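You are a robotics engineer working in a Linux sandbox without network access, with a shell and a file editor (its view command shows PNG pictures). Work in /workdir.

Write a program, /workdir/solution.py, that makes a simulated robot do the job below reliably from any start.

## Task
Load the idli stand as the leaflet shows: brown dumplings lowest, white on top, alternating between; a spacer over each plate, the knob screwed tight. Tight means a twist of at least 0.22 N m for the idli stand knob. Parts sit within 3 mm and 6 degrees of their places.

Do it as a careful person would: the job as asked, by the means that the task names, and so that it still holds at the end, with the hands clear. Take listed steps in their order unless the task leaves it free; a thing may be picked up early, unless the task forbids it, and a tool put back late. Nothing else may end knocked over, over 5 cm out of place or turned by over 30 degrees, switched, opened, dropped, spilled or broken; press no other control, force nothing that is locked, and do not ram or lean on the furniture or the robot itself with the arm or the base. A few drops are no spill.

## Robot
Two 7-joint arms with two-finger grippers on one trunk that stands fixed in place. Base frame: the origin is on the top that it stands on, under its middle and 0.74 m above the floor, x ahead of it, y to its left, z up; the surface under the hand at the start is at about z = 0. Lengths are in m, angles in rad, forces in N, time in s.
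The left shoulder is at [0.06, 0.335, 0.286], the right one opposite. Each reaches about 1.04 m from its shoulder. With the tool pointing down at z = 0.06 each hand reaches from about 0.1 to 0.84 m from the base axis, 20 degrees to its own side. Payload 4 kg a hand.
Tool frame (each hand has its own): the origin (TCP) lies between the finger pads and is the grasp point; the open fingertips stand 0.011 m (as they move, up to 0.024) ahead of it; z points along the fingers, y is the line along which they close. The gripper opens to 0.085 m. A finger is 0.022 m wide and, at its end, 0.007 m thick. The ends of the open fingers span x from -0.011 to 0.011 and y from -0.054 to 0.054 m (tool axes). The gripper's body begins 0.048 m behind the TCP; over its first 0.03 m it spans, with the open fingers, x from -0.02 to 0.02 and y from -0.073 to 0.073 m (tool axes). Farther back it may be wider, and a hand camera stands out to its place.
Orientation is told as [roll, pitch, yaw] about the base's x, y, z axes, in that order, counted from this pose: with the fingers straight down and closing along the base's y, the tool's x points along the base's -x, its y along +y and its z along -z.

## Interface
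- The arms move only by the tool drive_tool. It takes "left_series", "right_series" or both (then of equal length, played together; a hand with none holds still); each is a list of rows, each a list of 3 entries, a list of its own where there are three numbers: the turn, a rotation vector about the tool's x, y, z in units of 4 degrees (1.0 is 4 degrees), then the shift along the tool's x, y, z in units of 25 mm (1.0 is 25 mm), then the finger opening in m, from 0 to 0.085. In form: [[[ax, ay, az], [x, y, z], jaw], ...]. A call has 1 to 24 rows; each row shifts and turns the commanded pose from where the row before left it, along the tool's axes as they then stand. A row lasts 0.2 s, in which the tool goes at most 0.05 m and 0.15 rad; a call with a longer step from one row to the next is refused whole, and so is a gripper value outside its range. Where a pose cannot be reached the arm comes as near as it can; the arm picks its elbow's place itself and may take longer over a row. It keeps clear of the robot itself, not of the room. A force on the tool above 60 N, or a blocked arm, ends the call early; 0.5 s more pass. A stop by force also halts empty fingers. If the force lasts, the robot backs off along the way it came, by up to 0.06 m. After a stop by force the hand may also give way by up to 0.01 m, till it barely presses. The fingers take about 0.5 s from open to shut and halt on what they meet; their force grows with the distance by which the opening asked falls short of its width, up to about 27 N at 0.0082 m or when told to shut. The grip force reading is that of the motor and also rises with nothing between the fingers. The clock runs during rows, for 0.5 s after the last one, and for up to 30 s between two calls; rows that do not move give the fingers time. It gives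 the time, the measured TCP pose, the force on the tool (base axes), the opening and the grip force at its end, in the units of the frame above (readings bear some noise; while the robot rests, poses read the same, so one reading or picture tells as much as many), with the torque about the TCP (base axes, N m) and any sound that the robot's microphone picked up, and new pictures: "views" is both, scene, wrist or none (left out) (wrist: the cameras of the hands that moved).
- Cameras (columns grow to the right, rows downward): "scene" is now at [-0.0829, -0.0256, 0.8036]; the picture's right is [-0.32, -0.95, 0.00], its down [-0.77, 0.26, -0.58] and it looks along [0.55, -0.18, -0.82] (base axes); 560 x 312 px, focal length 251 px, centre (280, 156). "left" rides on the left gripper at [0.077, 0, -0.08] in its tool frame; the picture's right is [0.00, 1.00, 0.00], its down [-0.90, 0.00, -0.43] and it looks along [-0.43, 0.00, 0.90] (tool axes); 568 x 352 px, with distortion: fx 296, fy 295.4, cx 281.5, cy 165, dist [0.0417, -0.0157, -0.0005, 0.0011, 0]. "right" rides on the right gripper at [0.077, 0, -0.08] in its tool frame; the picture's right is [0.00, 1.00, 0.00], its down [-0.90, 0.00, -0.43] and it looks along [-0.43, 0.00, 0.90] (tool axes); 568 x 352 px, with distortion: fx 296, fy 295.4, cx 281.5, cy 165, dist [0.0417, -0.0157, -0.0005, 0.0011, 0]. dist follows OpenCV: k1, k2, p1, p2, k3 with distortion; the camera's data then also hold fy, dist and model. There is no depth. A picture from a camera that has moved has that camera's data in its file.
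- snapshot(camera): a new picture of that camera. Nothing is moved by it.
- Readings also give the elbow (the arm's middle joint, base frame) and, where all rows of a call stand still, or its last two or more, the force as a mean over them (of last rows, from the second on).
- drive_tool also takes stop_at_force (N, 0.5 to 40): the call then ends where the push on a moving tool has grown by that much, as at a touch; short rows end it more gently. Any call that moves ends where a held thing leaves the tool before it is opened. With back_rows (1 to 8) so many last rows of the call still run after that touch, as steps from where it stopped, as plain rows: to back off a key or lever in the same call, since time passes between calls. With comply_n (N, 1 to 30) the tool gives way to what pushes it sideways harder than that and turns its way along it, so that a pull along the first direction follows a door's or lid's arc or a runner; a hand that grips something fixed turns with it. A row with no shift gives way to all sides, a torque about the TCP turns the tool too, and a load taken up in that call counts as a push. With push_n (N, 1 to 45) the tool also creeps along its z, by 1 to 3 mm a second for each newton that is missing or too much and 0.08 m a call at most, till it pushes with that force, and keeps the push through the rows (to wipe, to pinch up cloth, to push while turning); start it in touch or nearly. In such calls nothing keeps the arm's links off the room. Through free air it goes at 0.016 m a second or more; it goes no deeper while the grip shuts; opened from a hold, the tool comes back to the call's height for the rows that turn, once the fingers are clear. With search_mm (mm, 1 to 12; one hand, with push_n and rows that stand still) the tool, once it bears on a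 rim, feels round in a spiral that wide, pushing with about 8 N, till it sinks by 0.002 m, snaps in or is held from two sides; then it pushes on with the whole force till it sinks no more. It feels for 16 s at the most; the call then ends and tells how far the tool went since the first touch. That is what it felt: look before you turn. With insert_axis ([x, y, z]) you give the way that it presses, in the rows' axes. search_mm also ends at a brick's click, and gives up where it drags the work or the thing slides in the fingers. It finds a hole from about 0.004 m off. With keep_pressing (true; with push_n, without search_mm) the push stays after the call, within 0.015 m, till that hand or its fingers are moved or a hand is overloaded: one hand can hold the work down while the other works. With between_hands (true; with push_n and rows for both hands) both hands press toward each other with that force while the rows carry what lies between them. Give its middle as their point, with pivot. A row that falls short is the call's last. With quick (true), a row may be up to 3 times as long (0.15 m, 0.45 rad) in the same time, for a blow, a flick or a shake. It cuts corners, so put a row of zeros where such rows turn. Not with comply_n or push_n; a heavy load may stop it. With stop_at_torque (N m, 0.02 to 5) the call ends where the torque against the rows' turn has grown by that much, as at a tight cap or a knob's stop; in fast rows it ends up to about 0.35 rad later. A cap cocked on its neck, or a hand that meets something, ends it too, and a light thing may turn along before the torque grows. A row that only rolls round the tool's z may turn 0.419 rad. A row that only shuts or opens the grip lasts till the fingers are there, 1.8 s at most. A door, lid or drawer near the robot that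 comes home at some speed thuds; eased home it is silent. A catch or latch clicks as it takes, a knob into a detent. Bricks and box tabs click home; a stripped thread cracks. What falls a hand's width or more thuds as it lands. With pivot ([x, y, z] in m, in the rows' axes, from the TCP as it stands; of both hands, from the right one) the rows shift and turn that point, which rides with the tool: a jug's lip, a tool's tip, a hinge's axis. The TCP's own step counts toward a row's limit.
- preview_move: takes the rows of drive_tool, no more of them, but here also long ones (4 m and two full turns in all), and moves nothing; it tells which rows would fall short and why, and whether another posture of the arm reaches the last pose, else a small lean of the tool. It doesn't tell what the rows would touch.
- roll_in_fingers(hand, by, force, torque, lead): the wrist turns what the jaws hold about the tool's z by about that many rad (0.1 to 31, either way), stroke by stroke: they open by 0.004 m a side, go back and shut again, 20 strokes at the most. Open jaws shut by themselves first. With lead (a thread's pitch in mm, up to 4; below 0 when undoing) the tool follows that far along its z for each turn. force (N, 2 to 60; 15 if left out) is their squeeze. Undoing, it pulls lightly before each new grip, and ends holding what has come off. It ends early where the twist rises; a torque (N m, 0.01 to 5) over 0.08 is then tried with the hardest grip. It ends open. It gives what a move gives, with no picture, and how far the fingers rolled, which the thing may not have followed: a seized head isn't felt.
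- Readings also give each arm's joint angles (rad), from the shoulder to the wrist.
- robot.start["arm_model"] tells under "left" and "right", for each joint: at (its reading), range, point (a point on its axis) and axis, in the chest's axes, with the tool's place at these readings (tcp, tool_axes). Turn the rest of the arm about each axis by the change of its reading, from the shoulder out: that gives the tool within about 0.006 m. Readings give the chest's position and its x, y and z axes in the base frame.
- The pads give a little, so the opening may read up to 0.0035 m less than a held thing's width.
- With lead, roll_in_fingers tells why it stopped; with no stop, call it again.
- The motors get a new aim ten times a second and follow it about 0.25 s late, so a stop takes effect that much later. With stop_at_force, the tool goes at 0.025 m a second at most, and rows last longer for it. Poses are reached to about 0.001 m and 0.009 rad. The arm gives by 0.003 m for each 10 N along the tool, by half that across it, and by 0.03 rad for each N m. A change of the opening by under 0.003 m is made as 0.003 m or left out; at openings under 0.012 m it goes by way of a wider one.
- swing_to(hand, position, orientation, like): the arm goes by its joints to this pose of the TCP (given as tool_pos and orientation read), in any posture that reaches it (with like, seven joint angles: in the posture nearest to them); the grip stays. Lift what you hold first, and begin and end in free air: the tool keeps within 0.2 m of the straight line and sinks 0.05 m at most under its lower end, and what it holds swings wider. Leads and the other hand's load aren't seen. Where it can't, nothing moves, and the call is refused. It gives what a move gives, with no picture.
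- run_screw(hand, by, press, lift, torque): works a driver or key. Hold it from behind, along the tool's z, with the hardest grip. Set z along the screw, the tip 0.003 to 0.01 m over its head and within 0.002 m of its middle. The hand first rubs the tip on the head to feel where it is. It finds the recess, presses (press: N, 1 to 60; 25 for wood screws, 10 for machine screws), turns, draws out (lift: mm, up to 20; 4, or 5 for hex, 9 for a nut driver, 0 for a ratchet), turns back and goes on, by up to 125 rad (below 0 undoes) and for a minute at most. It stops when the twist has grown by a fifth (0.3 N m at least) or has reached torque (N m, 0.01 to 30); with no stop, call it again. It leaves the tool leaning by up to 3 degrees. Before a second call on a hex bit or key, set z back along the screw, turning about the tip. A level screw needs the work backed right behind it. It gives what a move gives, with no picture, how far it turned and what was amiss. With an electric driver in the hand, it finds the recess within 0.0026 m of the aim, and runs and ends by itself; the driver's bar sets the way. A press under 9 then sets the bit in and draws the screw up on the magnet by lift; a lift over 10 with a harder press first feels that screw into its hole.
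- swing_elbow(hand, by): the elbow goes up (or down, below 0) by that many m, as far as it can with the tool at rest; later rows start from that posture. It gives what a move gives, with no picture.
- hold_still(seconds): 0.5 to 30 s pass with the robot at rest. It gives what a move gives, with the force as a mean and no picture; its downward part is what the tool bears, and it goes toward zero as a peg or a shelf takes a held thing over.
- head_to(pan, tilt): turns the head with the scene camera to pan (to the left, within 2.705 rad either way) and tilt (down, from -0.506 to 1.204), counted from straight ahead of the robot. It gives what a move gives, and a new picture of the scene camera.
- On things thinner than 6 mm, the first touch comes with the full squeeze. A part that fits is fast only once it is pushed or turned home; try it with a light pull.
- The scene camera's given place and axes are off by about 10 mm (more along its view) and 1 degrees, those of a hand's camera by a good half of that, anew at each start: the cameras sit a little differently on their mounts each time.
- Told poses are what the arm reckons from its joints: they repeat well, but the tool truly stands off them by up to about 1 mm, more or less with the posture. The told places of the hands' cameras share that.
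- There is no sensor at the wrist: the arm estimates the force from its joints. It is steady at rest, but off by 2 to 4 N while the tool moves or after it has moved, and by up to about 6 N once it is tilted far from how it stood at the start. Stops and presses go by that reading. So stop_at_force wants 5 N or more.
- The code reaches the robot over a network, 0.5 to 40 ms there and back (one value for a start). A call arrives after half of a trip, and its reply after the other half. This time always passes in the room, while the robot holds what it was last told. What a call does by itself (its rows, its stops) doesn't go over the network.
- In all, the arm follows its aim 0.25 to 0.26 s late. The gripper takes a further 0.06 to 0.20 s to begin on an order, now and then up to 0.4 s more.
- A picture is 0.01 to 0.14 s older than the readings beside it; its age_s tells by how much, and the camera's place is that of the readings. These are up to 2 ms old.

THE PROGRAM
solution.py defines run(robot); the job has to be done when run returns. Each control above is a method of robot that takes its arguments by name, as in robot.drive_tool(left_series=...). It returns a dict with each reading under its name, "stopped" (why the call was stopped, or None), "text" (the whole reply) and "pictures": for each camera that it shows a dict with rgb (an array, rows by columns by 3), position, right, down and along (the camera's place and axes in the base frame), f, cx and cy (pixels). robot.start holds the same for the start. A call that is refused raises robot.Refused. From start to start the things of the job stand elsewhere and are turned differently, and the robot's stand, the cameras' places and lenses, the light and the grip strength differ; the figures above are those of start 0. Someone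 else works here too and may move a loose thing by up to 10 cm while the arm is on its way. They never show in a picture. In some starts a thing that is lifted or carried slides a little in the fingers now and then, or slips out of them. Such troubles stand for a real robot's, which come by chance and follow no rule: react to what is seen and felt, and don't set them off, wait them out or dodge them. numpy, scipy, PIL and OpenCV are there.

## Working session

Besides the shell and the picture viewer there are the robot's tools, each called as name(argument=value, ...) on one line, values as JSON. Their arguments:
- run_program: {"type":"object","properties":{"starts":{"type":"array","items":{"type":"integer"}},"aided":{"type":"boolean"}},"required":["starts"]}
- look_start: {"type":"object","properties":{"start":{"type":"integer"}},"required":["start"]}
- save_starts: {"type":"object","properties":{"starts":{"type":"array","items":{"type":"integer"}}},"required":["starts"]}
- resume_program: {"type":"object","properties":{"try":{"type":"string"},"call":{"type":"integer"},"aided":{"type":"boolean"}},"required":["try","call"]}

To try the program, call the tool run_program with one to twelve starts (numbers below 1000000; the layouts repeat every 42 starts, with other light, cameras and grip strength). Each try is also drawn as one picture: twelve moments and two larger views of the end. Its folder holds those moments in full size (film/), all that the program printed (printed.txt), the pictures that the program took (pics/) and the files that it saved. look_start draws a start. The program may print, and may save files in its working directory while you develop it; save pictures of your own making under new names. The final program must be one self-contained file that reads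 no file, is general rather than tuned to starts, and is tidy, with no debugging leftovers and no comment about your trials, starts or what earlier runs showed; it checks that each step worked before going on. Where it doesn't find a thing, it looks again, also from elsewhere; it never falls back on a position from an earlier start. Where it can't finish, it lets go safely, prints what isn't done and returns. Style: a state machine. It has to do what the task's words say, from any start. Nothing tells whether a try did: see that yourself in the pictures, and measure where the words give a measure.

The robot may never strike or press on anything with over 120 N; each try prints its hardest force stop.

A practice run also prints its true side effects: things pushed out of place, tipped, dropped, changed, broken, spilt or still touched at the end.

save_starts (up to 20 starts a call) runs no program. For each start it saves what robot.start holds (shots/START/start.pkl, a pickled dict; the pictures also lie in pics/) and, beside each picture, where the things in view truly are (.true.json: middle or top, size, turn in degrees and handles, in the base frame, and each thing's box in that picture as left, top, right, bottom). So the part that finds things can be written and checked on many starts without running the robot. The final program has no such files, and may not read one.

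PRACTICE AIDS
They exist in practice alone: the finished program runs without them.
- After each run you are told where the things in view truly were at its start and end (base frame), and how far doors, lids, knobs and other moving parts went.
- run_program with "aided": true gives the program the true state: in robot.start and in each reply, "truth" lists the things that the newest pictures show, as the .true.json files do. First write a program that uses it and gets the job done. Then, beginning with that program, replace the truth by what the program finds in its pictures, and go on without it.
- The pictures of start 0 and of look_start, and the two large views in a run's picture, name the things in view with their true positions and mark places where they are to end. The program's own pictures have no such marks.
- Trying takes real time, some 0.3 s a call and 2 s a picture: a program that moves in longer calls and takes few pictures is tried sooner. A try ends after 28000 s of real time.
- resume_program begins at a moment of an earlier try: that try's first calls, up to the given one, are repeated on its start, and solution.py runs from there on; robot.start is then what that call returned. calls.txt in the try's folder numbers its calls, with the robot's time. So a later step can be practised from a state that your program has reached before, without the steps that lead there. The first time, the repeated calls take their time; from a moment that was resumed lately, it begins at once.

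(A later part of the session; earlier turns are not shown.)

```bash
cd /workdir; cat src/a_head.py src/d_view.py src/f_things.py src/f_when_seen.py
```

```text
"""Loads the idli stand: three plates, a spacer and four dumplings on each, then the knob.

Layers, from the bottom up: geometry, arm model, obstacles, cameras and detectors, motion,
and the state machine (class Job) that works through the leaflet's steps.
Lengths are in metres and angles in radians, in the robot's base frame unless noted.
"""
from dataclasses import dataclass, field
from enum import Enum
from itertools import chain

import cv2
import numpy as np
from scipy import ndimage
from scipy.optimize import least_squares
from scipy.sparse.csgraph import dijkstra
from scipy.spatial import cKDTree
from scipy.spatial.transform import Rotation

SIDES = ("left", "right")
UP = np.array([0.0, 0.0, 1.0])
DEG = np.pi / 180


# ---------------------------------------------------------------- geometry

def wrap(angle, period=2 * np.pi):
    return (angle + period / 2) % period - period / 2


def flat(heading):
    """Level unit vector(s) with the given heading."""
    return np.stack([np.cos(heading), np.sin(heading), np.zeros_like(heading)], -1)


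def at_height(point, z):
    return np.array([point[0], point[1], z], float)


def gap(a, b):
    """Level distance between two points."""
    return float(np.hypot(a[0] - b[0], a[1] - b[1]))


def bearing(start, end):
    return float(np.arctan2(end[1] - start[1], end[0] - start[0]))


def turn(axis, angle):
    """Rotation matrices about the x (0), y (1) or z (2) axis."""
    angle = np.asarray(angle, float)
    i, j = (axis + 1) % 3, (axis + 2) % 3
    out = np.zeros(angle.shape + (3, 3))
    out[..., axis, axis] = 1
    out[..., i, i] = out[..., j, j] = np.cos(angle)
    out[..., j, i] = np.sin(angle)
    out[..., i, j] = -np.sin(angle)
    return out


def rotation(vector):
    return Rotation.from_rotvec(vector).as_matrix()


def rotation_vector(matrix):
    return Rotation.from_matrix(matrix).as_rotvec()


def tool_axes(heading, lean):
    """Fingers down, leaned toward the heading; a positive lean puts the camera on top."""
    return turn(2, heading) @ turn(1, np.pi - np.asarray(lean)) @ turn(2, np.pi)


def ring(radius, z, count, phase=0.0):
    return radius * flat(phase + np.arange(count) * 2 * np.pi / count) + z * UP


FINGERS_DOWN = np.diag([-1.0, 1.0, -1.0])


def axes_from_angles(angles):
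    return Rotation.from_euler("xyz", angles).as_matrix() @ FINGERS_DOWN


def angles_from_axes(axes):
    return Rotation.from_matrix(axes @ FINGERS_DOWN).as_euler("xyz")


# ---------------------------------------------------------------- pictures

class View:
    """One picture with its camera. `mount` corrects the camera's told pose (turn, shift)."""

    def __init__(self, picture, mount=None):
        self.picture = picture
        self.rgb = np.ascontiguousarray(picture["rgb"])
        self.size = np.array(self.rgb.shape[1::-1])
        self.focal = np.array([picture["f"], picture.get("fy") or picture["f"]], float)
        self.centre = np.array([picture["cx"], picture["cy"]], float)
        self.dist = np.zeros(5) if picture.get("dist") is None else np.array(picture["dist"], float)
        self.hidden = np.zeros(self.rgb.shape[:2], np.uint8)
        smooth = cv2.GaussianBlur(self.rgb.astype(np.float32), (0, 0), 0.7)
        self.colour = smooth @ np.array([(1 / 3, 1 / 3, 1 / 3), (1.2, -1.2, 0), (0, 0.8, -0.8)], np.float32).T
        red, green, blue = cv2.split(np.log(smooth + 6))
        self.light = (red + green + blue) / 3
        self.redness = red - green
        self.warmth = red - blue
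        self.yellowness = 2 * green - red - blue
        self.trusted = mount is not None
        self.remount(mount if self.trusted else np.zeros(6))

    def remount(self, mount):
        told = np.array([self.picture[key] for key in ("right", "down", "along")], float).T
        self.axes = told @ rotation(mount[:3])
        self.origin = np.array(self.picture["position"], float) + told @ mount[3:]

    def project(self, points):
        """Pixels of points (..., 3); far outside the picture for what the lens cannot see."""
        local = (np.asarray(points, float) - self.origin) @ self.axes
        depth = np.maximum(local[..., 2], 1e-4)
        x, y = local[..., 0] / depth, local[..., 1] / depth
        k1, k2, p1, p2, k3 = self.dist
        r2 = np.minimum(x * x + y * y, 2.0)
        scale = 1 + r2 * (k1 + r2 * (k2 + r2 * k3))
        xc, yc = np.clip(x, -2, 2), np.clip(y, -2, 2)
        u = x * scale + 2 * p1 * xc * yc + p2 * (r2 + 2 * xc * xc)
        v = y * scale + 2 * p2 * xc * yc + p1 * (r2 + 2 * yc * yc)
        return np.clip(np.stack([u, v], -1) * self.focal + self.centre, -3e3, 3e3)

    def rays(self, pixels):
        matrix = np.array([[self.focal[0], 0, self.centre[0]], [0, self.focal[1], self.centre[1]], [0, 0, 1]])
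        ideal = cv2.undistortPoints(np.array(pixels, float).reshape(-1, 1, 2), matrix, self.dist)[:, 0]
        return np.c_[ideal, np.ones(len(ideal))] @ self.axes.T

    def onto(self, pixels, z):
        """Where these pixels' rays meet the level plane at height z."""
        rays = self.rays(pixels)
        return self.origin + rays * ((z - self.origin[2]) / np.minimum(rays[:, 2], -1e-3))[:, None]

    def scale_at(self, point):
        """Pixels per metre at a point."""
        return self.focal[0] / max(float((point - self.origin) @ self.axes[:, 2]), 1e-3)

    def sample(self, image, pixels):
        """Interpolated values of an image of this view at pixels (..., 2)."""
        pixels = np.asarray(pixels, np.float32)
        grid = pixels.reshape(-1, pixels.shape[-2] if pixels.ndim > 1 else 1, 2)
        values = cv2.remap(image, grid, None, cv2.INTER_LINEAR, borderMode=cv2.BORDER_REPLICATE)
        return values.reshape(pixels.shape[:-1] + image.shape[2:])

    def shows(self, pixels):
        """Which pixels are inside the picture and not covered by the robot."""
        inside = ((pixels >= 1) & (pixels <= self.size - 2)).all(-1)
        return inside & (self.sample(self.hidden, pixels) == 0)

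    def cover(self, points):
        """Marks what a convex body with these corners covers."""
        ahead = points[(points - self.origin) @ self.axes[:, 2] > 0.01]
        if len(ahead) > 2:
            cv2.fillConvexPoly(self.hidden, cv2.convexHull(self.project(ahead).round().astype(np.int32)), 255)

    def hide(self, balls):
        """Marks what these balls cover."""
        for ball in balls:
            sight = ball[:3] - self.origin
            distance = np.linalg.norm(sight)
            if distance > 1.2 * ball[3] and sight @ self.axes[:, 2] > 0.2 * distance:
                across = np.linalg.svd(sight[None])[2][1:]
                self.cover(ball[:3] + ring(ball[3], 0, 16)[:, :2] @ across)


# ---------------------------------------------------------------- the parts

PLATE_FACE, HUB_TOP, HUB_RADIUS, BORE_RADIUS = 0.012, 0.026, 0.011, 0.0045
WELL_CIRCLE, WELL_FLOOR = 0.046, 0.002
COLLAR_TOP, ROD_TOP, ROD_RADIUS, TIER = 0.022, 0.163, 0.004, 0.044
STEAM_HOLES = np.vstack([ring(0.052, PLATE_FACE, 4), ring(0.064, PLATE_FACE, 4, 6 * DEG),
                         ring(0.064, PLATE_FACE, 4, -6 * DEG)])


@dataclass(frozen=True)
class Kind:
    """A kind of part: its shape and how it is held."""
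    name: str
    profile: tuple          # (radius, height) points of its outline, from the base up
    rough: float            # how far the true outline strays from that
    width: float            # between the fingers when held
    clear: float            # the opening with which the fingers go round it
    bite: float             # how far above its base the fingers end
    leans: tuple            # leans of the tool in degrees, the best first

    @property
    def radius(self):
        return max(r for r, _ in self.profile)

    @property
    def waist(self):
        """The height at which it is widest."""
        return float(np.mean([z for r, z in self.profile if r == self.radius]))

    @property
    def height(self):
        return self.profile[-1][1]


DUMPLING = dict(profile=((0.011, 0), (0.0160, 0.005), (0.0178, 0.012), (0.0158, 0.019), (0.009, 0.027), (0.001, 0.033)),
                rough=0.0007, width=0.035, clear=0.048, bite=0.0125, leans=(0, 10, -10, 20, -20, 30, -30, 40))
PLATE = Kind("plate", ((0.066, 0), (0.082, PLATE_FACE - 0.001), (0.082, PLATE_FACE), (HUB_RADIUS, HUB_TOP)),
             0.0001, 0.022, 0.044, 0.0147, (40, 47, 34, 54, 61))
SPACER = Kind("spacer", ((0.011, 0), (0.011, 0.018)), 0.0001, 0.022, 0.042, 0.003, (40, 47, 34, 54, 61, 20, 0, -20))
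KNOB = Kind("knob", ((0.0105, 0), (0.018, 0.014), (0.018, 0.025), (0.016, 0.027)),
            0.0005, 0.0355, 0.054, 0.008, (0, 20, -20, 40, -35, 55))
BROWN = Kind("brown dumpling", **DUMPLING)
WHITE = Kind("white dumpling", **DUMPLING)
STAND = Kind("stand", ((0.062, 0), (0.062, 0.003), (HUB_RADIUS, COLLAR_TOP)), 0.0001, 0.008, 0.040, 0.130, (47, 54, 61))
DUMPLINGS = (BROWN, WHITE)


@dataclass(eq=False)
class Thing:
    """One part: the middle of its base and its own axes. A plate's x axis points to steam holes."""
    kind: Kind
    at: np.ndarray
    axes: np.ndarray = field(default_factory=lambda: np.eye(3))

    @property
    def yaw(self):
        return bearing((0, 0), self.axes[:, 0])

    @property
    def tilt(self):
        return float(np.arccos(np.clip(self.axes[2, 2], -1, 1)))

    @property
    def middle(self):
        return self.place(self.kind.waist * UP)

    def place(self, points):
        """Points of the part's own frame, in the frame that the part is given in."""
        return self.at + points @ self.axes.T

    def moved(self, motion):
        """The part after a shift (first three numbers) and a turn about its middle (last three)."""
        spin = rotation(motion[3:])
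        return Thing(self.kind, self.middle + motion[:3] + spin @ (self.at - self.middle), spin @ self.axes)

    def seen_from(self, position, axes):
        return Thing(self.kind, (self.at - position) @ axes, axes.T @ self.axes)

    def carried_to(self, position, axes):
        return Thing(self.kind, position + axes @ self.at, axes @ self.axes)

    def skin(self, count=72):
        """Points on its surface, in its own frame."""
        return np.vstack([ring(radius, z, count) for radius, z in self.kind.profile])

    def posts(self):
        """Upright cylinders (x, y, radius, top) that hold it."""
        x, y, z = self.at
        if self.kind is PLATE:
            return [(x, y, PLATE.radius, z + PLATE_FACE), (x, y, HUB_RADIUS, z + HUB_TOP)]
        if self.kind is STAND:
            return [(x, y, STAND.radius, 0.008), (x, y, 0.035, 0.016), (x, y, HUB_RADIUS, COLLAR_TOP),
                    (x, y, ROD_RADIUS, ROD_TOP)]
        points = self.place(self.skin(12))
        return [(*self.middle[:2], np.hypot(*(points - self.middle)[:, :2].T).max(), points[:, 2].max())]

    def balls(self):
        """Balls that hold it, for when it is carried."""
        if self.kind is PLATE:
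            rim = np.vstack([ring(0.071, 0.008, 16), ring(0.035, 0.008, 6)])
            return np.c_[self.place(rim), np.full(len(rim), 0.012)]
        if self.kind is STAND:
            return np.c_[self.place(ring(0.052, 0.010, 12)), np.full(12, 0.010)]
        return np.array([[*self.middle, self.kind.radius + 0.002]])


def well_of(plate, index):
    return plate.place(ring(WELL_CIRCLE, WELL_FLOOR, 4, 45 * DEG)[index])


def grip_offset(kind, heading, lean):
    """From the middle of a part's base to the TCP, with the pads' lowest corner on the part's axis."""
    axes = tool_axes(heading, lean)
    tip = fingertip(kind.width)
    corner = -0.011 * np.clip(lean / (35 * DEG), -1, 1)
    offset = -axes[..., 0] * corner - axes[..., 2] * tip
    offset[..., 2] = kind.bite + tip * np.cos(lean) + 0.011 * abs(np.sin(lean))
    return offset


# ---------------------------------------------------------------- finding parts in pictures

def freedom(shifts=(), spins=(), axes=np.eye(3)):
    """The ways a part may differ from a guess: likely shifts along and turns about the given axes."""
    rows = [np.r_[size * axis, 0, 0, 0] for size, axis in zip(shifts, axes.T) if size]
    return np.array(rows + [np.r_[0, 0, 0, size * axis] for size, axis in zip(spins, axes.T) if size])


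STANDING = freedom((0.02, 0.02), (0, 0, 0.2))
STACKED = freedom((0.02, 0.02, 0.002), (0.02, 0.02, 0.2))


@dataclass
class Sighting:
    """A part as fitted to one picture."""
    thing: Thing
    shown: float            # the share of its outline that the picture shows
    support: float          # the share of that which lies on an edge
    holes: dict             # of a plate: the pixels of the steam holes that were found
    inside: dict            # its colour
    outside: dict           # the colour round it

    def contrast(self, name):
        return self.inside[name] - self.outside[name]


def outline(view, thing, count=48):
    """Points of a part (in its own frame) on its outline in a picture, and the outward normals there."""
    points, normals = thing.skin(), ring(1, 0, count)[:, :2]
    return points[(view.project(thing.place(points)) @ normals.T).argmax(0)], normals


def nearest_edges(view, pixels, normals, reach):
    """The likeliest colour edge along each normal: how far out it lies, and how strong it is."""
    steps = np.arange(-np.ceil(reach) - 1, np.ceil(reach) + 1.1, 0.5)
    lines = pixels[:, None] + normals[:, None] * steps[:, None]
    aside = normals[:, None, ::-1] * (1, -1)
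    colours = sum(view.sample(view.colour, lines + side * aside) for side in (-1, 0, 1)) / 3
    slope = np.linalg.norm(np.gradient(colours, 0.5, axis=1), axis=-1) / (colours[..., 0].mean(1)[:, None] + 15)
    before, here, after = slope[:, :-2], slope[:, 1:-1], slope[:, 2:]
    peaks = np.where((here >= before) & (here > after) & view.shows(lines)[:, 1:-1], here, 0)
    best = np.arange(len(pixels)), (peaks * np.exp(-(steps[1:-1] / reach) ** 2)).argmax(1)
    bend = np.minimum(before[best] + after[best] - 2 * here[best], -1e-6)
    return steps[1:-1][best[1]] + np.clip(0.25 * (before[best] - after[best]) / bend, -0.3, 0.3), peaks[best]


def steam_holes(view, plate, slack):
    """Looks for the pattern of holes on a plate's face; returns the turn that fits and the holes' pixels."""
    step = 0.0005
    face = level_grid((0, 0), 0.076, step, PLATE_FACE)
    pixels = view.project(plate.place(face))
    picture = view.sample(view.colour, pixels)
    blur = [cv2.GaussianBlur(picture, (0, 0), size / step) for size in (0.0009, 0.0022)]
    spot = (blur[0] - blur[1]) / (blur[1][..., :1] + 15)
    strength = np.hypot(np.minimum(spot[..., 0], 0), np.linalg.norm(spot[..., 1:], axis=-1))
    strength *= ndimage.minimum_filter(view.shows(pixels), 11)
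    cells = np.argwhere((strength == ndimage.maximum_filter(strength, 7)) & (strength > 0.018))
    if len(cells) < 3:
        return 0.0, {}
    spots, scores = face[tuple(cells.T)], np.minimum(strength[tuple(cells.T)], 0.08)
    shifts = level_grid((0, 0), slack, 0.001).reshape(-1, 1, 3)
    turns = np.arange(-45, 45) * DEG
    places = (STEAM_HOLES @ np.swapaxes(turn(2, turns), 1, 2))[:, None] + shifts
    distance, nearest = cKDTree(spots).query(places)
    matches = scores[nearest] * np.exp(-(distance / 0.0014) ** 2)
    best = np.unravel_index(matches.sum(-1).argmax(), matches.shape[:2])
    found = {}
    for index in np.flatnonzero(distance[best] < 0.0016):
        row, column = cells[nearest[best][index]]
        patch = np.s_[max(row - 4, 0):row + 5, max(column - 4, 0):column + 5]
        weights = np.maximum(strength[patch] - 0.5 * strength[row, column], 0)[..., None]
        found[index] = (pixels[patch] * weights).sum((0, 1)) / weights.sum()
    return turns[best[0]], found


def fit(view, guess, ways=STANDING, reach=0.004):
    """Moves a guess, in the given ways, until it lies on the part's edges and holes in a picture."""
    scale = view.scale_at(guess.middle)
    noise = np.hypot(0.5, guess.kind.rough * scale)
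    amounts, thing, holes = np.zeros(len(ways) + 1), guess, {}
    rounds = [max(reach * scale, 3), max(reach * scale / 2, 3 * noise), 3 * noise]
    for number, span in enumerate(rounds):
        if guess.kind is PLATE and number:
            spin, holes = steam_holes(view, thing, 0.003 if number == 1 else 0.001)
            guess, thing = (Thing(PLATE, part.at, part.axes @ turn(2, spin)) for part in (guess, thing))
        points, normals = outline(view, thing)
        pixels = view.project(thing.place(points))
        shown = view.shows(pixels - 2 * normals) & view.shows(pixels + 2 * normals)
        if shown.sum() < 8:
            return None
        offsets, strength = nearest_edges(view, pixels, normals, span)
        edges = (pixels * normals).sum(1) + offsets
        weights = shown * np.minimum(strength / 0.06, 1) / noise * (0.4 if len(holes) > 4 else 1)
        marks, targets = STEAM_HOLES[list(holes)], np.reshape(list(holes.values()), (-1, 2))

        def misses(amounts):
            part = guess.moved(amounts[:-1] @ ways)
            seen = view.project(part.place(np.vstack([points, marks])))
            off_edge = (seen[:len(points)] * normals).sum(1) + amounts[-1] * noise / 2 - edges
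            return np.r_[weights * off_edge, (seen[len(points):] - targets).ravel() / 0.4, amounts]

        amounts = least_squares(misses, amounts, loss="cauchy", f_scale=span / noise / 2, xtol=1e-3, ftol=1e-3).x
        thing = guess.moved(amounts[:-1] @ ways)
        left = np.abs(misses(amounts)[:len(points)]) / np.maximum(weights, 1e-6)
        support = ((left < max(span / 1.5, 2 * noise)) & (strength > 0.025))[shown].mean()
        if support < 0.4:
            return None
    middle = view.project(thing.middle)
    inner = np.vstack([middle + share * (pixels[shown] - middle) for share in (0.55, 0.75)])
    outer = (pixels + normals * (2.5 + 0.0015 * scale))[shown]
    inside, outside = ({name: float(np.median(view.sample(getattr(view, name), band)))
                        for name in ("light", "warmth", "redness", "yellowness")} for band in (inner, outer))
    return Sighting(thing, shown.mean(), support, holes, inside, outside)


def prominence(view, kind):
    """A picture in which this kind of part is bright against the table and the tray."""
    if kind is SPACER:
        return view.yellowness * (view.redness > -0.05)
    if kind is KNOB:
        return -view.light - 0.5 * view.warmth
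    if kind is WHITE:
        return view.light - 0.5 * view.warmth
    if kind is BROWN:
        return 2 * (np.minimum(view.redness, 0.15) - view.yellowness)
    return 0.3 * view.light - view.warmth


def blobs(view, kind, z):
    """Pixels where a picture has a blob like this kind of part standing at height z, the likeliest first."""
    step = 0.004 if kind.radius > 0.05 else 0.0025
    grid = level_grid(view.onto([view.centre], z)[0], min(1.4 * (view.origin[2] - z), 0.5), step, z + kind.waist)
    pixels = view.project(grid)
    shown = view.shows(pixels).astype(np.float32)
    values = view.sample(prominence(view, kind), pixels) * shown
    radii = np.linalg.norm(level_grid((0, 0), step * np.ceil(1.2 * kind.radius / step + 3), step), axis=-1)
    means, enough = [], True
    for area in (radii < kind.radius, (radii > kind.radius + step) & (radii < 1.2 * kind.radius + 3 * step)):
        total, share = (cv2.filter2D(image, -1, area / area.sum(), borderType=cv2.BORDER_CONSTANT)
                        for image in (values, shown))
        means.append(total / np.maximum(share, 0.01))
        enough &= share > 0.4
    score = (means[0] - means[1]) * enough
    peaks = (score == ndimage.maximum_filter(score, int(2 * kind.radius / step))) & (score > 0.12)
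    middles = pixels[peaks][np.argsort(-score[peaks])]
    patches = middles[:, None] + ring(0.55 * kind.radius * view.focal[0] / (view.origin[2] - z), 0, 12)[:, :2]
    return [middle for middle, patch in zip(middles, patches) if has_colours(
        kind, *(np.median(view.sample(image, patch)) for image in (view.redness, view.yellowness)))][:9]


def has_colours(kind, redness, yellowness):
    if kind is SPACER:
        return redness > 0 and yellowness > 0.4
    if kind is BROWN:
        return redness > 0.16 and yellowness < 0.2
    return -0.15 < redness < 0.18 and abs(yellowness) < 0.35


def recognised(sighting):
    """Whether a fit has the outline and the colours of its kind, and stands out as that kind does."""
    if sighting is None:
        return False
    kind = sighting.thing.kind
    if kind is PLATE and len(sighting.holes) >= 6 and sighting.support > 0.5:
        return True
    lighter, warmer = sighting.contrast("light"), sighting.contrast("warmth")
    stands_out = {WHITE: lighter > 0.3, KNOB: lighter < -0.1 and lighter + warmer < -0.4,
                  PLATE: warmer < -0.12, STAND: warmer < -0.12}.get(kind, True)
    return (sighting.shown > 0.45 and sighting.support > 0.8 and stands_out
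            and has_colours(kind, sighting.inside["redness"], sighting.inside["yellowness"]))


def in_fingers(sighting):
    """Whether a fit shows the part that should be between the fingers."""
    if sighting is None or sighting.thing.kind is PLATE:
        return sighting is not None and len(sighting.holes) >= 3 and sighting.support > 0.6
    return sighting.support > 0.65 and has_colours(
        sighting.thing.kind, sighting.inside["redness"], sighting.inside["yellowness"])


def in_place(sighting, goal):
    """Whether a fit shows the part at or near its goal on the stand, where steel is all round it."""
    if sighting is None or abs(sighting.thing.at[2] - goal.at[2]) > 0.005:
        return False
    if goal.kind is PLATE:
        return recognised(sighting) and len(sighting.holes) >= 4
    return sighting.support > 0.65 and has_colours(goal.kind, sighting.inside["redness"], sighting.inside["yellowness"])


def spot(view, kind, floor):
    """The parts of one kind in a picture; floor(point) is the height that a part there stands on."""
    found = []
    for pixel in blobs(view, kind, floor(None)):
        z = floor(view.onto([pixel], floor(None) + kind.waist)[0])
        sighting = fit(view, Thing(kind, at_height(view.onto([pixel], z + kind.waist)[0], z)), reach=0.005)
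        if recognised(sighting) and all(gap(sighting.thing.at, other.thing.at) > kind.radius for other in found):
            found.append(sighting)
    return found


def calibrate(views, sightings):
    """A hand camera's mount, and the scatter in pixels, from its pictures of one plate at rest."""
    ways = freedom((0.01, 0.01, 0.0007), (0.003, 0.003, 0.1))
    spread = np.repeat([0.02, 0.01], 3)
    plate = sightings[0].thing

    def misses(amounts):
        part, off = plate.moved(amounts[6:] @ ways), []
        for view, sighting in zip(views, sightings):
            view.remount(amounts[:6] * spread)
            off.append(view.project(part.place(STEAM_HOLES[list(sighting.holes)])) - list(sighting.holes.values()))
        return np.r_[np.vstack(off).ravel() / 0.5, amounts]

    amounts = np.zeros(6 + len(ways))
    for loss in ("soft_l1", "cauchy"):
        amounts = least_squares(misses, amounts, loss=loss, f_scale=2.0).x
    return amounts[:6] * spread, 0.5 * np.percentile(np.abs(misses(amounts)[:-len(amounts)]), 80)
```

```bash
cd /workdir; cat src/h_world.py src/k_rig.py
```

```text
# ---------------------------------------------------------------- what stands where

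HEADINGS = np.arange(36) * 10 * DEG
TRUNK = [(0.0, 0.0, 0.065, 0.03), (0.0, 0.0, 0.060, 0.72), (0.03, 0.0, 0.045, 0.35)]
HEAD = [(-0.05, 0.0, 0.80, 0.13)]
CAMERA = np.array([0.077, 0.0, -0.08])
SIGHT = 21 * DEG            # from the tool's z to the line of sight that the fingers hide least
SUPPLY = {PLATE: 3, SPACER: 3, KNOB: 1, BROWN: 6, WHITE: 6}


def opposite(side):
    return SIDES[1 - SIDES.index(side)]


@dataclass
class Transfer:
    """One way to take a part and put it somewhere else."""
    cost: float
    side: str
    lean: float
    part: Thing
    goal: Thing
    pick_heading: float
    pick_joints: np.ndarray
    place_joints: np.ndarray


class World:
    """The program's picture of the table, and the planning that rests on it."""

    def __init__(self, arms):
        self.arms = arms
        self.table = self.leaflet = self.tray = self.stand = None
        self.loose = []         # parts that lie about
        self.stack = []         # parts that are on the stand
        self.parked = {}        # side: joint angles at which that arm waits

    def things(self):
        return self.loose + self.stack + ([self.stand] if self.stand else [])

    def top(self):
        """The highest plate on the stand, or the bare stand."""
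        return ([self.stand] + [part for part in self.stack if part.kind is PLATE])[-1]

    def lacking(self, kind):
        return SUPPLY[kind] - sum(part.kind is kind for part in self.loose + self.stack)

    def on_stand(self, part):
        return part.kind is not STAND and part.at[2] > 0.015 and gap(part.at, self.stand.at) < PLATE.radius

    def floor(self, point):
        """The height of what a loose part would stand on at a point."""
        return TRAY_FLOOR if point is not None and self.tray and self.tray.inset(point) > 0 else 0.0

    # ------------------------------------------------------------ keeping up to date

    def follow_stand(self, view):
        """Finds the stand or its top plate in a picture and moves the stack along; returns the sighting."""
        top = self.top()
        if top is None:
            sighting = next((s for s in spot(view, STAND, lambda _: 0.0) if self.table.inset(s.thing.at) > 0), None)
            self.stand = sighting and sighting.thing
            return sighting
        ways = STACKED if top.kind is PLATE else STANDING
        sighting = fit(view, top, ways, reach=0.007)
        if not recognised(sighting):
            others = [s.thing.at for s in spot(view, top.kind, lambda _: top.at[2]) if gap(s.thing.at, top.at) < 0.13]
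            sighting = fit(view, Thing(top.kind, others[0], top.axes), ways) if others else None
        if not recognised(sighting):
            return None
        if view.trusted and sighting.shown > 0.5 or gap(sighting.thing.at, top.at) > 0.012:
            spin = turn(2, sighting.thing.yaw - top.yaw if len(sighting.holes) >= 4 else 0.0)
            old, new = at_height(top.at, 0), at_height(sighting.thing.at, 0)
            for part in self.stack + [self.stand]:
                part.at, part.axes = new + spin @ (part.at - old), spin @ part.axes
        return sighting

    def observe(self, view):
        """Brings everything up to date with a picture taken by an empty hand; returns the parts seen."""
        x, y = self.leaflet.size / 2 + 0.004
        view.cover(self.leaflet.world([(a, b, z) for a in np.linspace(-x, x, 9) for b, z in (
            (-y, 0), (y, 0), (LEAFLET_LEAN / 2 - y, LEAFLET_HEIGHT / 2), (LEAFLET_LEAN - y, LEAFLET_HEIGHT))]))
        self.follow_stand(view)
        if self.stand:
            for part in self.stack + [self.stand]:
                view.cover(part.place(part.skin(24)))
            cover_rod(view, self.stand)
        seen = []
        for kind, count in SUPPLY.items():
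            if sum(part.kind is kind for part in self.stack) == count:
                continue
            found = [s for s in spot(view, kind, self.floor) if self.table.inset(s.thing.at) > 0]
            for part in [part for part in self.loose if part.kind is kind and not self.on_stand(part)]:
                match = next((s for s in found if gap(s.thing.at, part.at) < 0.02), None)
                if match:
                    found.remove(match)
                    if view.trusted and match.shown > 0.55 or gap(match.thing.at, part.at) > 0.012:
                        part.at, part.axes = match.thing.at, match.thing.axes
                    seen.append(part)
                elif plainly_shows(view, part):
                    self.loose.remove(part)
            seen += [s.thing for s in found]
            self.loose += [s.thing for s in found]
        return seen

    # ------------------------------------------------------------ obstacles

    def obstacles(self, other_arm=None, without=()):
        """Everything but the given things; `other_arm` is the (side, joints) of the resting arm."""
        found = Obstacles()
        found.posts += TRUNK
        found.balls += HEAD
        shoulders = self.table.local([arm.shoulder for arm in self.arms.values()])
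        for normal, edge in (((0, 1, 0), self.table.size[1] / 2 - 0.01), ((1, 0, 0), self.table.size[0] / 2 + 0.02),
                             ((-1, 0, 0), self.table.size[0] / 2 + 0.02)):
            wall = np.multiply(normal, max(edge, (shoulders @ normal).max() + 0.11))
            found.add_solid(self.table, [(np.negative(normal), wall)], 0.0)
        found.add_box(self.leaflet, LEAFLET_HEIGHT, 0.006 if self.stand else 0.025, LEAFLET_LEAN)
        if self.stand is None:
            found.add_box(self.table, ROD_TOP, 0.0)
        if self.tray:
            found.add_box(self.tray, TRAY_FLOOR, 0.0)
            for axis in (0, 1):
                for sign in (-1, 1):
                    size, middle = self.tray.size.copy(), np.zeros(3)
                    size[axis], middle[axis] = 0.008, sign * (size[axis] / 2 - 0.004)
                    found.add_box(Patch(self.tray.world(middle), self.tray.heading, size), TRAY_RIM, 0.0)
        for thing in self.things():
            if thing not in without:
                found.posts += thing.posts()
        if other_arm:
            arm = self.arms[other_arm[0]]
            found.posts += own_column(arm)
            position, axes, elbow, wrist = arm.forward(other_arm[1])
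            coarse = np.array([(0.01, 0, z, 0.085) for z in (-0.04, -0.11, -0.18, -0.25)])
            found.balls += list(np.vstack([arm.link_balls(elbow, wrist), carried(coarse, position, axes)])
                                + [0, 0, 0, 0.02])
        return found

    def around(self, side, without=()):
        """The obstacles for one arm while the other one is parked."""
        other = opposite(side)
        return self.obstacles((other, self.parked[other]), without)

    def choose_parking(self):
        """Folds each arm high over its base, turned as far outward as the walls allow."""
        obstacles = self.obstacles()
        for side, arm in self.arms.items():
            outward = np.sign(arm.shoulder[1]) * np.arange(-0.3, 1.21, 0.1)
            joints = np.array([(pan, lift, 0, 1.55 - lift, 0, 1.6, 0)
                               for pan in outward for lift in (-0.15, 0.05, -0.35)]) * arm.sign
            room = arm_clearance(arm, obstacles, joints, hand_balls(0.085))
            away = joints[:, 0] * arm.sign[0] * np.sign(arm.shoulder[1])
            self.parked[side] = joints[np.argmax(np.minimum(room, 0.08) + 0.02 * away - 0.01 * joints[:, 1])]

    def free_spots(self, part):
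        """Places on the table with room round them for this part, the nearest first."""
        points = level_grid(part.at, 0.48, 0.03).reshape(-1, 3)
        radius = part.kind.radius + 0.05
        obstacles = self.obstacles(without=[part])
        obstacles.posts += [post for arm in self.arms.values() for post in own_column(arm)]
        obstacles.posts.append((*self.stand.at[:2], PLATE.radius + 0.06, ROD_TOP))
        rims = points[:, None] + np.vstack([ring(radius - 0.01, 0.012, 16), ring(radius / 2, 0.012, 8)])
        free = obstacles.clearance(np.concatenate([rims, np.full(rims.shape[:2] + (1,), 0.01)], -1)) > 0
        points = points[free & (self.table.inset(points) > radius + 0.03)]
        return points[np.argsort(np.linalg.norm(points - part.at, axis=1))]

    # ------------------------------------------------------------ planning

    def viewpoints(self, side, point, distance, slants):
        """(cost, joints) of the postures from which a hand's camera looks down on a point."""
        options, obstacles = [], self.around(side)
        for slant in np.multiply(slants, DEG):
            axes = tool_axes(HEADINGS, slant + SIGHT)
            positions = point - axes @ (CAMERA + distance * np.array([-np.sin(SIGHT), 0, np.cos(SIGHT)]))
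            rated = postures(self.arms[side], obstacles, positions[:, None], axes, hand_balls(0.085), room=0.025)
            options += [(cost + 2 * abs(slant), joints) for cost, joints
                        in zip(rated.cost.ravel(), rated.joints.reshape(-1, 7)) if np.isfinite(cost)]
        return options

    def hover(self, part):
        """How far above its place a part is brought before it goes straight down."""
        return max(ROD_TOP + 0.025 - part.at[2], 0.07) if self.on_stand(part) else 0.09

    def approaches(self, side, part, lean, headings, obstacles):
        """Rates the straight ways down to the grip on a part."""
        grips = part.at + grip_offset(part.kind, headings, lean)
        rises = np.linspace(0, self.hover(part), 5)[:, None] * UP
        return postures(self.arms[side], obstacles, grips[:, None] + rises, tool_axes(headings, lean),
                        hand_balls(part.kind.clear))

    def keyed(self, goal):
        """Whether it matters how the part is turned at this goal."""
        return goal.kind is PLATE and self.on_stand(goal) and goal.at[2] > COLLAR_TOP + TIER / 2

    def can_build_at(self, point, ease=4.0):
        """Whether a hand could stand plumb over a stand at this point, to screw the knob on."""
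        knob = Thing(KNOB, at_height(point, ROD_TOP))
        free = all(gap(point, part.at) > STAND.radius + part.kind.radius + 0.004 for part in self.loose)
        return (free and self.tray.inset(point) < -STAND.radius - 0.006 or gap(point, self.stand.at) < 0.001) and min(
            self.approaches(side, knob, 0.0, HEADINGS[::3], self.around(side, [self.stand])).cost.min()
            for side in SIDES) < ease

    def stays_in_reach(self, part):
        """Whether a part could still be taken with all plates on the stand."""
        if gap(part.at, self.stand.at) > 0.17:
            return True
        for side in SIDES:
            obstacles = self.around(side, [part])
            obstacles.posts.append((*self.stand.at[:2], PLATE.radius, ROD_TOP - 0.015))
            for lean in np.multiply(part.kind.leans[:1 if part.kind is KNOB else 4], DEG):
                if self.approaches(side, part, lean, HEADINGS, obstacles).cost.min() < 3:
                    return True
        return False

    def transfers(self, part, goal, joints):
        """The ways to bring a part to a goal, the best first; `joints` is how the arms stand."""
        options = []
        shift = goal.yaw - part.yaw if self.keyed(goal) else 0.0
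        leans = (0,) if part.kind is KNOB and self.on_stand(goal) else part.kind.leans
        for side in SIDES:
            obstacles = self.around(side, [part])
            for rank, lean in enumerate(np.multiply(leans, DEG)):
                if options and 0.25 * rank > min(option.cost for option in options):
                    break
                pick = self.approaches(side, part, lean, HEADINGS, obstacles)
                if not np.isfinite(pick.cost).any():
                    continue
                place = self.approaches(side, goal, lean, HEADINGS + shift, obstacles)
                first, second = pick.joints.reshape(-1, 7), place.joints.reshape(-1, 7)
                total = (0.25 * rank + pick.cost.reshape(-1, 1) + place.cost.reshape(1, -1)
                         + 0.1 * travel_cost(first, joints[side])[:, None]
                         + 0.3 * travel_cost(first[:, None], second[None]))
                total = np.nan_to_num(total, nan=np.inf, posinf=np.inf)
                steps = np.arange(len(first)) // 2
                if self.keyed(goal):
                    total[(steps[:, None] - steps) % (len(HEADINGS) // 4) != 0] = np.inf
                for i in np.argsort(total.min(1))[:3]:
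                    j = total[i].argmin()
                    if np.isfinite(total[i, j]):
                        options.append(Transfer(total[i, j], side, lean, part, goal,
                                                HEADINGS[steps[i]], first[i], second[j]))
        return sorted(options, key=lambda option: option.cost)


def cover_rod(view, stand):
    view.cover(stand.place(np.vstack([ring(ROD_RADIUS + 0.001, z, 12) for z in (COLLAR_TOP, ROD_TOP)])))


def plainly_shows(view, part):
    """Whether a picture would have to show the part if it were there."""
    return (view.scale_at(part.middle) > 650 and (view.origin - part.middle) @ UP > gap(view.origin, part.at)
            and view.shows(view.project(part.place(1.15 * part.skin(12)))).mean() > (0.7 if part.kind is PLATE else 0.9))


# ---------------------------------------------------------------- moving and looking

ARM_GIVE = 0.0003           # m that the arm gives along the tool for each N


class Trouble(Exception):
    """A step did not go as planned; the state machine looks again and tries anew."""


def finger_hulls(opening):
    """Corner points, in the tool frame, of convex pieces that cover the fingers in a picture."""
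    tip, half = fingertip(opening), opening / 2
    pad = [(x, half + y, tip - z) for x in (-0.0115, 0.0115) for y in (-0.0005, 0.008) for z in (-0.0005, 0.04)]
    link = [(x, y, z) for x in (-0.015, 0.015) for y, z in (
        (half + 0.002, tip - 0.022), (half + 0.016, tip - 0.018), (0.075, -0.055), (half + 0.002, -0.06))]
    return [np.array(piece) * (1, side, 1) for piece in (pad, link) for side in (-1, 1)]


class Hand:
    """One arm with its gripper and camera."""

    def __init__(self, rig, side):
        self.rig, self.side = rig, side
        self.arm = Arm(rig.robot.start, side)
        self.mount = None       # the correction of the camera's told pose, once measured
        self.load = None        # the part that it holds, in the tool frame
        self.opening = 0.085
        self.aim = self.pose

    def reading(self, name):
        return np.array(self.rig.state[f"{self.side}_{name}"], float)

    @property
    def pose(self):
        return self.reading("tool_pos"), axes_from_angles(self.reading("orientation"))

    @property
    def joints(self):
        return self.reading("joint angles")

    @property
    def width(self):
        return float(self.reading("width"))

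    @property
    def held(self):
        """The part that it holds, in the base frame."""
        return self.load.carried_to(*self.pose)

    def balls(self):
        return np.vstack([hand_balls(self.width)] + ([self.load.balls()] if self.load else []))

    def play(self, rows, **options):
        """Drives rows of (turn, shift) in tool axes; returns why they were stopped, or None."""
        series = [[np.divide(spin, 4 * DEG).tolist(), np.divide(shift, 0.025).tolist(), self.opening]
                  for spin, shift in rows]
        stopped = None
        while series and not stopped:
            stopped = self.rig.call("drive_tool", **{f"{self.side}_series": series[:24]}, **options)["stopped"]
            series = series[24:]
        if stopped and self.load and "left the tool" in stopped:
            self.aim = self.pose
            raise Trouble(f"the {self.load.kind.name} slipped")
        return stopped

    def move(self, position, axes=None, step=0.025, **options):
        """Goes straight to a pose. Returns why the move was stopped, or None."""
        start, start_axes = self.aim
        axes = start_axes if axes is None else axes
        spin = rotation_vector(start_axes.T @ axes)
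        count = max(1, int(np.ceil(max(np.linalg.norm(position - start) / step, np.linalg.norm(spin) / 0.1))))
        stopped = self.play([(spin / count, (position - start) / count @ start_axes @ rotation(spin * i / count))
                             for i in range(count)], **options)
        there = np.linalg.norm(self.pose[0] - position) < 0.004 and not stopped
        self.aim = (np.array(position), axes) if there else self.pose
        return stopped

    def rise(self, height, **options):
        return self.move(self.aim[0] + height * UP, **options)

    def reach(self, target, axes=None, point=np.zeros(3), within=0.0006, **options):
        """Brings a point of the tool frame to a target, and corrects what the readings show to be left."""
        axes = self.aim[1] if axes is None else axes
        stopped = self.move(target - axes @ point, axes, **options)
        for _ in range(3):
            error = target - self.pose[0] - self.pose[1] @ point
            if stopped or np.linalg.norm(error) > 0.006:
                raise Trouble(f"the {self.side} hand did not get there ({stopped or 'it fell short'})")
            if np.abs(error).max() < within:
                break
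            stopped = self.move(self.aim[0] + 0.8 * error)

    def grip(self, opening):
        self.opening = float(opening)
        self.play([(np.zeros(3), np.zeros(3))] * 2)

    def roll(self, angle, step=0.4, **options):
        """Turns about the tool's z. With push_n the push is built up first."""
        count = int(np.ceil(abs(angle) / step))
        still = [(np.zeros(3), np.zeros(3))] * (4 if "push_n" in options else 0)
        stopped = self.play(still + [(angle / count * UP, np.zeros(3)) for _ in range(count)], **options)
        position, axes = self.pose
        self.aim = (position + ARM_GIVE * options["push_n"] * axes[:, 2] if still else self.aim[0]), axes
        return stopped

    def roll_left(self, direction):
        """How far the wrist can still roll that way (+1 or -1) about the tool's z."""
        ends = np.sort(self.arm.limits[6] * self.arm.sign[6] * direction)
        return ends[1] - 0.15 - self.joints[6] * self.arm.sign[6] * direction

    def press_down(self, force, **options):
        self.play([(np.zeros(3), np.zeros(3))] * 4, push_n=force, insert_axis=(-UP @ self.pose[1]).tolist(), **options)
        self.aim = self.pose[0] - ARM_GIVE * force * UP, self.aim[1]

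    def swing(self, joints):
        position, axes = self.arm.forward(joints)[:2]
        reply = self.rig.call("swing_to", hand=self.side, position=position.tolist(),
                              orientation=angles_from_axes(axes).tolist(), like=joints.tolist())
        self.aim = position, axes
        if reply["stopped"] or np.linalg.norm(self.pose[0] - position) > 0.008:
            self.aim = self.pose
            raise Trouble(f"the {self.side} arm's swing was stopped ({reply['stopped']})")

    def look(self):
        view = View(self.rig.robot.snapshot(camera=self.side)["pictures"][self.side], self.mount)
        return self.rig.masked(view, self)


class Rig:
    """The robot: its two hands, its head and its latest readings."""

    def __init__(self, robot):
        self.robot = robot
        self.state = robot.start
        self.hands = {side: Hand(self, side) for side in SIDES}

    def call(self, name, **arguments):
        try:
            self.state = getattr(self.robot, name)(**arguments)
        except self.robot.Refused as refusal:
            raise Trouble(f"{name} was refused ({refusal})") from None
        return self.state

    def masked(self, view, carrier=None):
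        """Marks where the robot itself shows in a picture taken by a hand or by the head."""
        view.hide(np.array([(x, y, z, 0.7 * radius) for x, y, radius, top in TRUNK[1:]
                            for z in np.arange(0.02, top, 0.04)] + [(0, 0, 0.01, 0.06)]))
        for hand in self.hands.values():
            view.hide(np.array([(*hand.arm.shoulder[:2], z, 0.05) for z in np.arange(0.02, 0.32, 0.04)]))
            if hand is not carrier:
                view.hide(hand.arm.balls(hand.joints, hand_balls(hand.width)))
        if carrier:
            position, axes = carrier.pose
            for piece in finger_hulls(carrier.width):
                view.cover(position + piece @ axes.T)
        return view

    def look_from_head(self, pan, tilt):
        return self.masked(View(self.call("head_to", pan=pan, tilt=tilt)["pictures"]["scene"]))
```

```bash
cd /workdir; cat dev/w.py dev/build.py; cat runs/024_start4/calls.txt | sed -n 48,72p | cut -c1-220
```

```text
import pickle as _pk, time as _tm, traceback as _tb
_KINDS={'idli stand foot':STAND,'idli plate':PLATE,'brass spacer':SPACER,'ragi dumpling':BROWN,'rice dumpling':WHITE}
def _thing(t):
    k=_KINDS[t['name']]; th=Thing(k,at_height(t['centre'],0 if k is STAND else t['centre'][2]-k.height/2),turn(2,np.radians(t['yaw']))); th.raw=t; return th
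def run(robot):
    np.set_printoptions(precision=1,suppress=True,linewidth=200)
    log=open('log.txt','w',buffering=1); looks=[]; G={'truth':[],'state':'','calls':0}; t0=_tm.time()
    def L(*a): print(*a,file=log)
    def mm(v): return (np.asarray(v)*1e3).round(1)
    def err(th):
        c=[t for t in G['truth'] if t.kind is th.kind]
        if not c: return 'n/a'
        t=min(c,key=lambda t:np.linalg.norm(t.at-th.at))
        return f"{mm(th.at-t.at)}"+(f" yaw{wrap(th.yaw-t.yaw,np.pi/2)/DEG:.1f}" if th.kind is PLATE else '')+f" tilt{th.tilt/DEG:.0f}/{t.raw['tilt']}"
    class R:
        Refused=robot.Refused; start=robot.start
        def __getattr__(s,name):
            def f(**kw):
                r=getattr(robot,name)(**kw); G['calls']+=1
                if r.get('truth') is not None: G['truth']=[_thing(t) for t in r['truth'] if t['name'] in _KINDS]; G['raw']=r['truth']
                x=[l[:100] for l in r.get('text','').split('\n') if 'heard' in l or 'went since' in l]
                if r.get('stopped') or x:
                    h=job.hand; L('     *',G['calls'],name,(r.get('stopped') or '')[:75],x or '',mm(r[h.side+'_tool_pos']),'F',r[h.side+'_ft_force'],'Tz',r[h.side+'_wrist_torque'][2],'w',r[h.side+'_width'],r[h.side+'_grasp_force'])
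                return r
            return f
    job=Job(R()); W=job.world
    _look=Hand.look
    def look(h):
        v=_look(h); looks.append(dict(pic=v.picture,pose=h.pose,width=h.width,side=h.side,mount=h.mount,truth=G.get('raw'),state=G['state'],done=job.done,hidden=cv2.imencode('.png',v.hidden)[1],
            load=h.load and (h.load.kind.name,h.load.at.copy(),h.load.axes.copy()),things=[(t.kind.name,t.at.copy(),t.axes.copy(),t in W.stack) for t in W.things()]))
        looks[-1]['pic']=dict(v.picture,rgb=cv2.imencode('.png',v.rgb)[1]); return v
    Hand.look=look
    _cl=Job.check_load
    def cl(s,v):
        a=s.hand.held; ok=_cl(s,v); L('   load',len(looks)-1,ok,'before',err(a),'after',err(s.hand.held),'w',s.hand.width,s.hand.reading('grasp_force')); return ok
    Job.check_load=cl
    _cal=globals()['calibrate']
    def cal(v,s):
        m,sc=_cal(v,s); L('   mount',(m[:3]/DEG).round(2).tolist(),mm(m[3:]),'scatter %.2f'%sc,[len(x.holes) for x in s]); return m,sc
    globals()['calibrate']=cal
    _th=Job.take_hold
    def th(h,k):
        if job.plan and G['state']=='pick': L('   part err',err(job.plan.part))
        _th(h,k); L('   hold',h.width,h.reading('grasp_force'))
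    Job.take_hold=staticmethod(th)
    def wrapstate(name):
        f=getattr(job,name)
        def g():
            G['state']=name; n=len(looks); c=G['calls']
            try: r=f()
            except Trouble as e: L(f'{name} [{c}] looks {n}-{len(looks)-1} TROUBLE {e}'); raise
            p=job.plan; x=''
            if name=='choose' and p: x=f'#{job.done} {p.part.kind.name} {p.side} lean {p.lean/DEG:.0f} cost {p.cost:.1f} from {mm(p.part.at)} to {mm(p.goal.at)} -> {r.name}'
            if name in('aim','carry') and W.stand: x='top err '+err(W.top())
            if name=='check':
                t=W.stack[-1]; x='goal-truth '+err(t)+' top '+err(W.top())
            if name=='survey': x=f'table {mm(W.table.centre)} {W.table.heading/DEG:.0f} leaflet {mm(W.leaflet.centre)} tray {mm(W.tray.centre)} {W.tray.heading/DEG:.0f}'
            if name=='search': x=f'lacking {[W.lacking(k) for k in SUPPLY]}'
            if x or name not in('pick','set_down'): L(f'{name} [{c}] looks {n}-{len(looks)-1} t{job.rig.state["t"]:.0f} r{_tm.time()-t0:.0f}',x)
            return r
        setattr(job,name,g)
    for st in State:
        if st is not State.END: wrapstate(st.name.lower())
    try: job.run()
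    except Exception: print(_tb.format_exc()[-900:]); L(_tb.format_exc())
    finally: _pk.dump(looks,open('looks.pkl','wb'))
    print('done',job.done,'troubles',job.troubles,'real',round(_tm.time()-t0))
import glob,sys
core=''.join(open(f).read() for f in sorted(glob.glob('/workdir/src/*.py'))).rstrip()+'\n'
open('/workdir/dev/core.py','w').write(core)
extra=''.join('\n\n'+open('/workdir/dev/'+f).read() for f in sys.argv[1:] if f!='final')
if len(sys.argv)>1: open('/workdir/solution.py','w').write(core+extra)
48 116.0 s drive_tool
49 118.4 s swing_to
50 119.9 s swing_to
51 119.9 s snapshot
52 120.8 s drive_tool
53 121.5 s drive_tool
54 122.2 s drive_tool
55 122.9 s drive_tool
56 123.7 s drive_tool
57 125.0 s drive_tool
58 126.3 s drive_tool
59 131.8 s drive_tool
60 132.6 s drive_tool
61 133.8 s drive_tool
62 135.1 s drive_tool
63 146.0 s drive_tool
64 146.7 s drive_tool
65 149.1 s drive_tool
66 150.2 s drive_tool
67 152.2 s drive_tool
68 153.5 s drive_tool
69 153.5 s snapshot
70 154.6 s drive_tool
71 155.3 s drive_tool
72 156.2 s drive_tool
```

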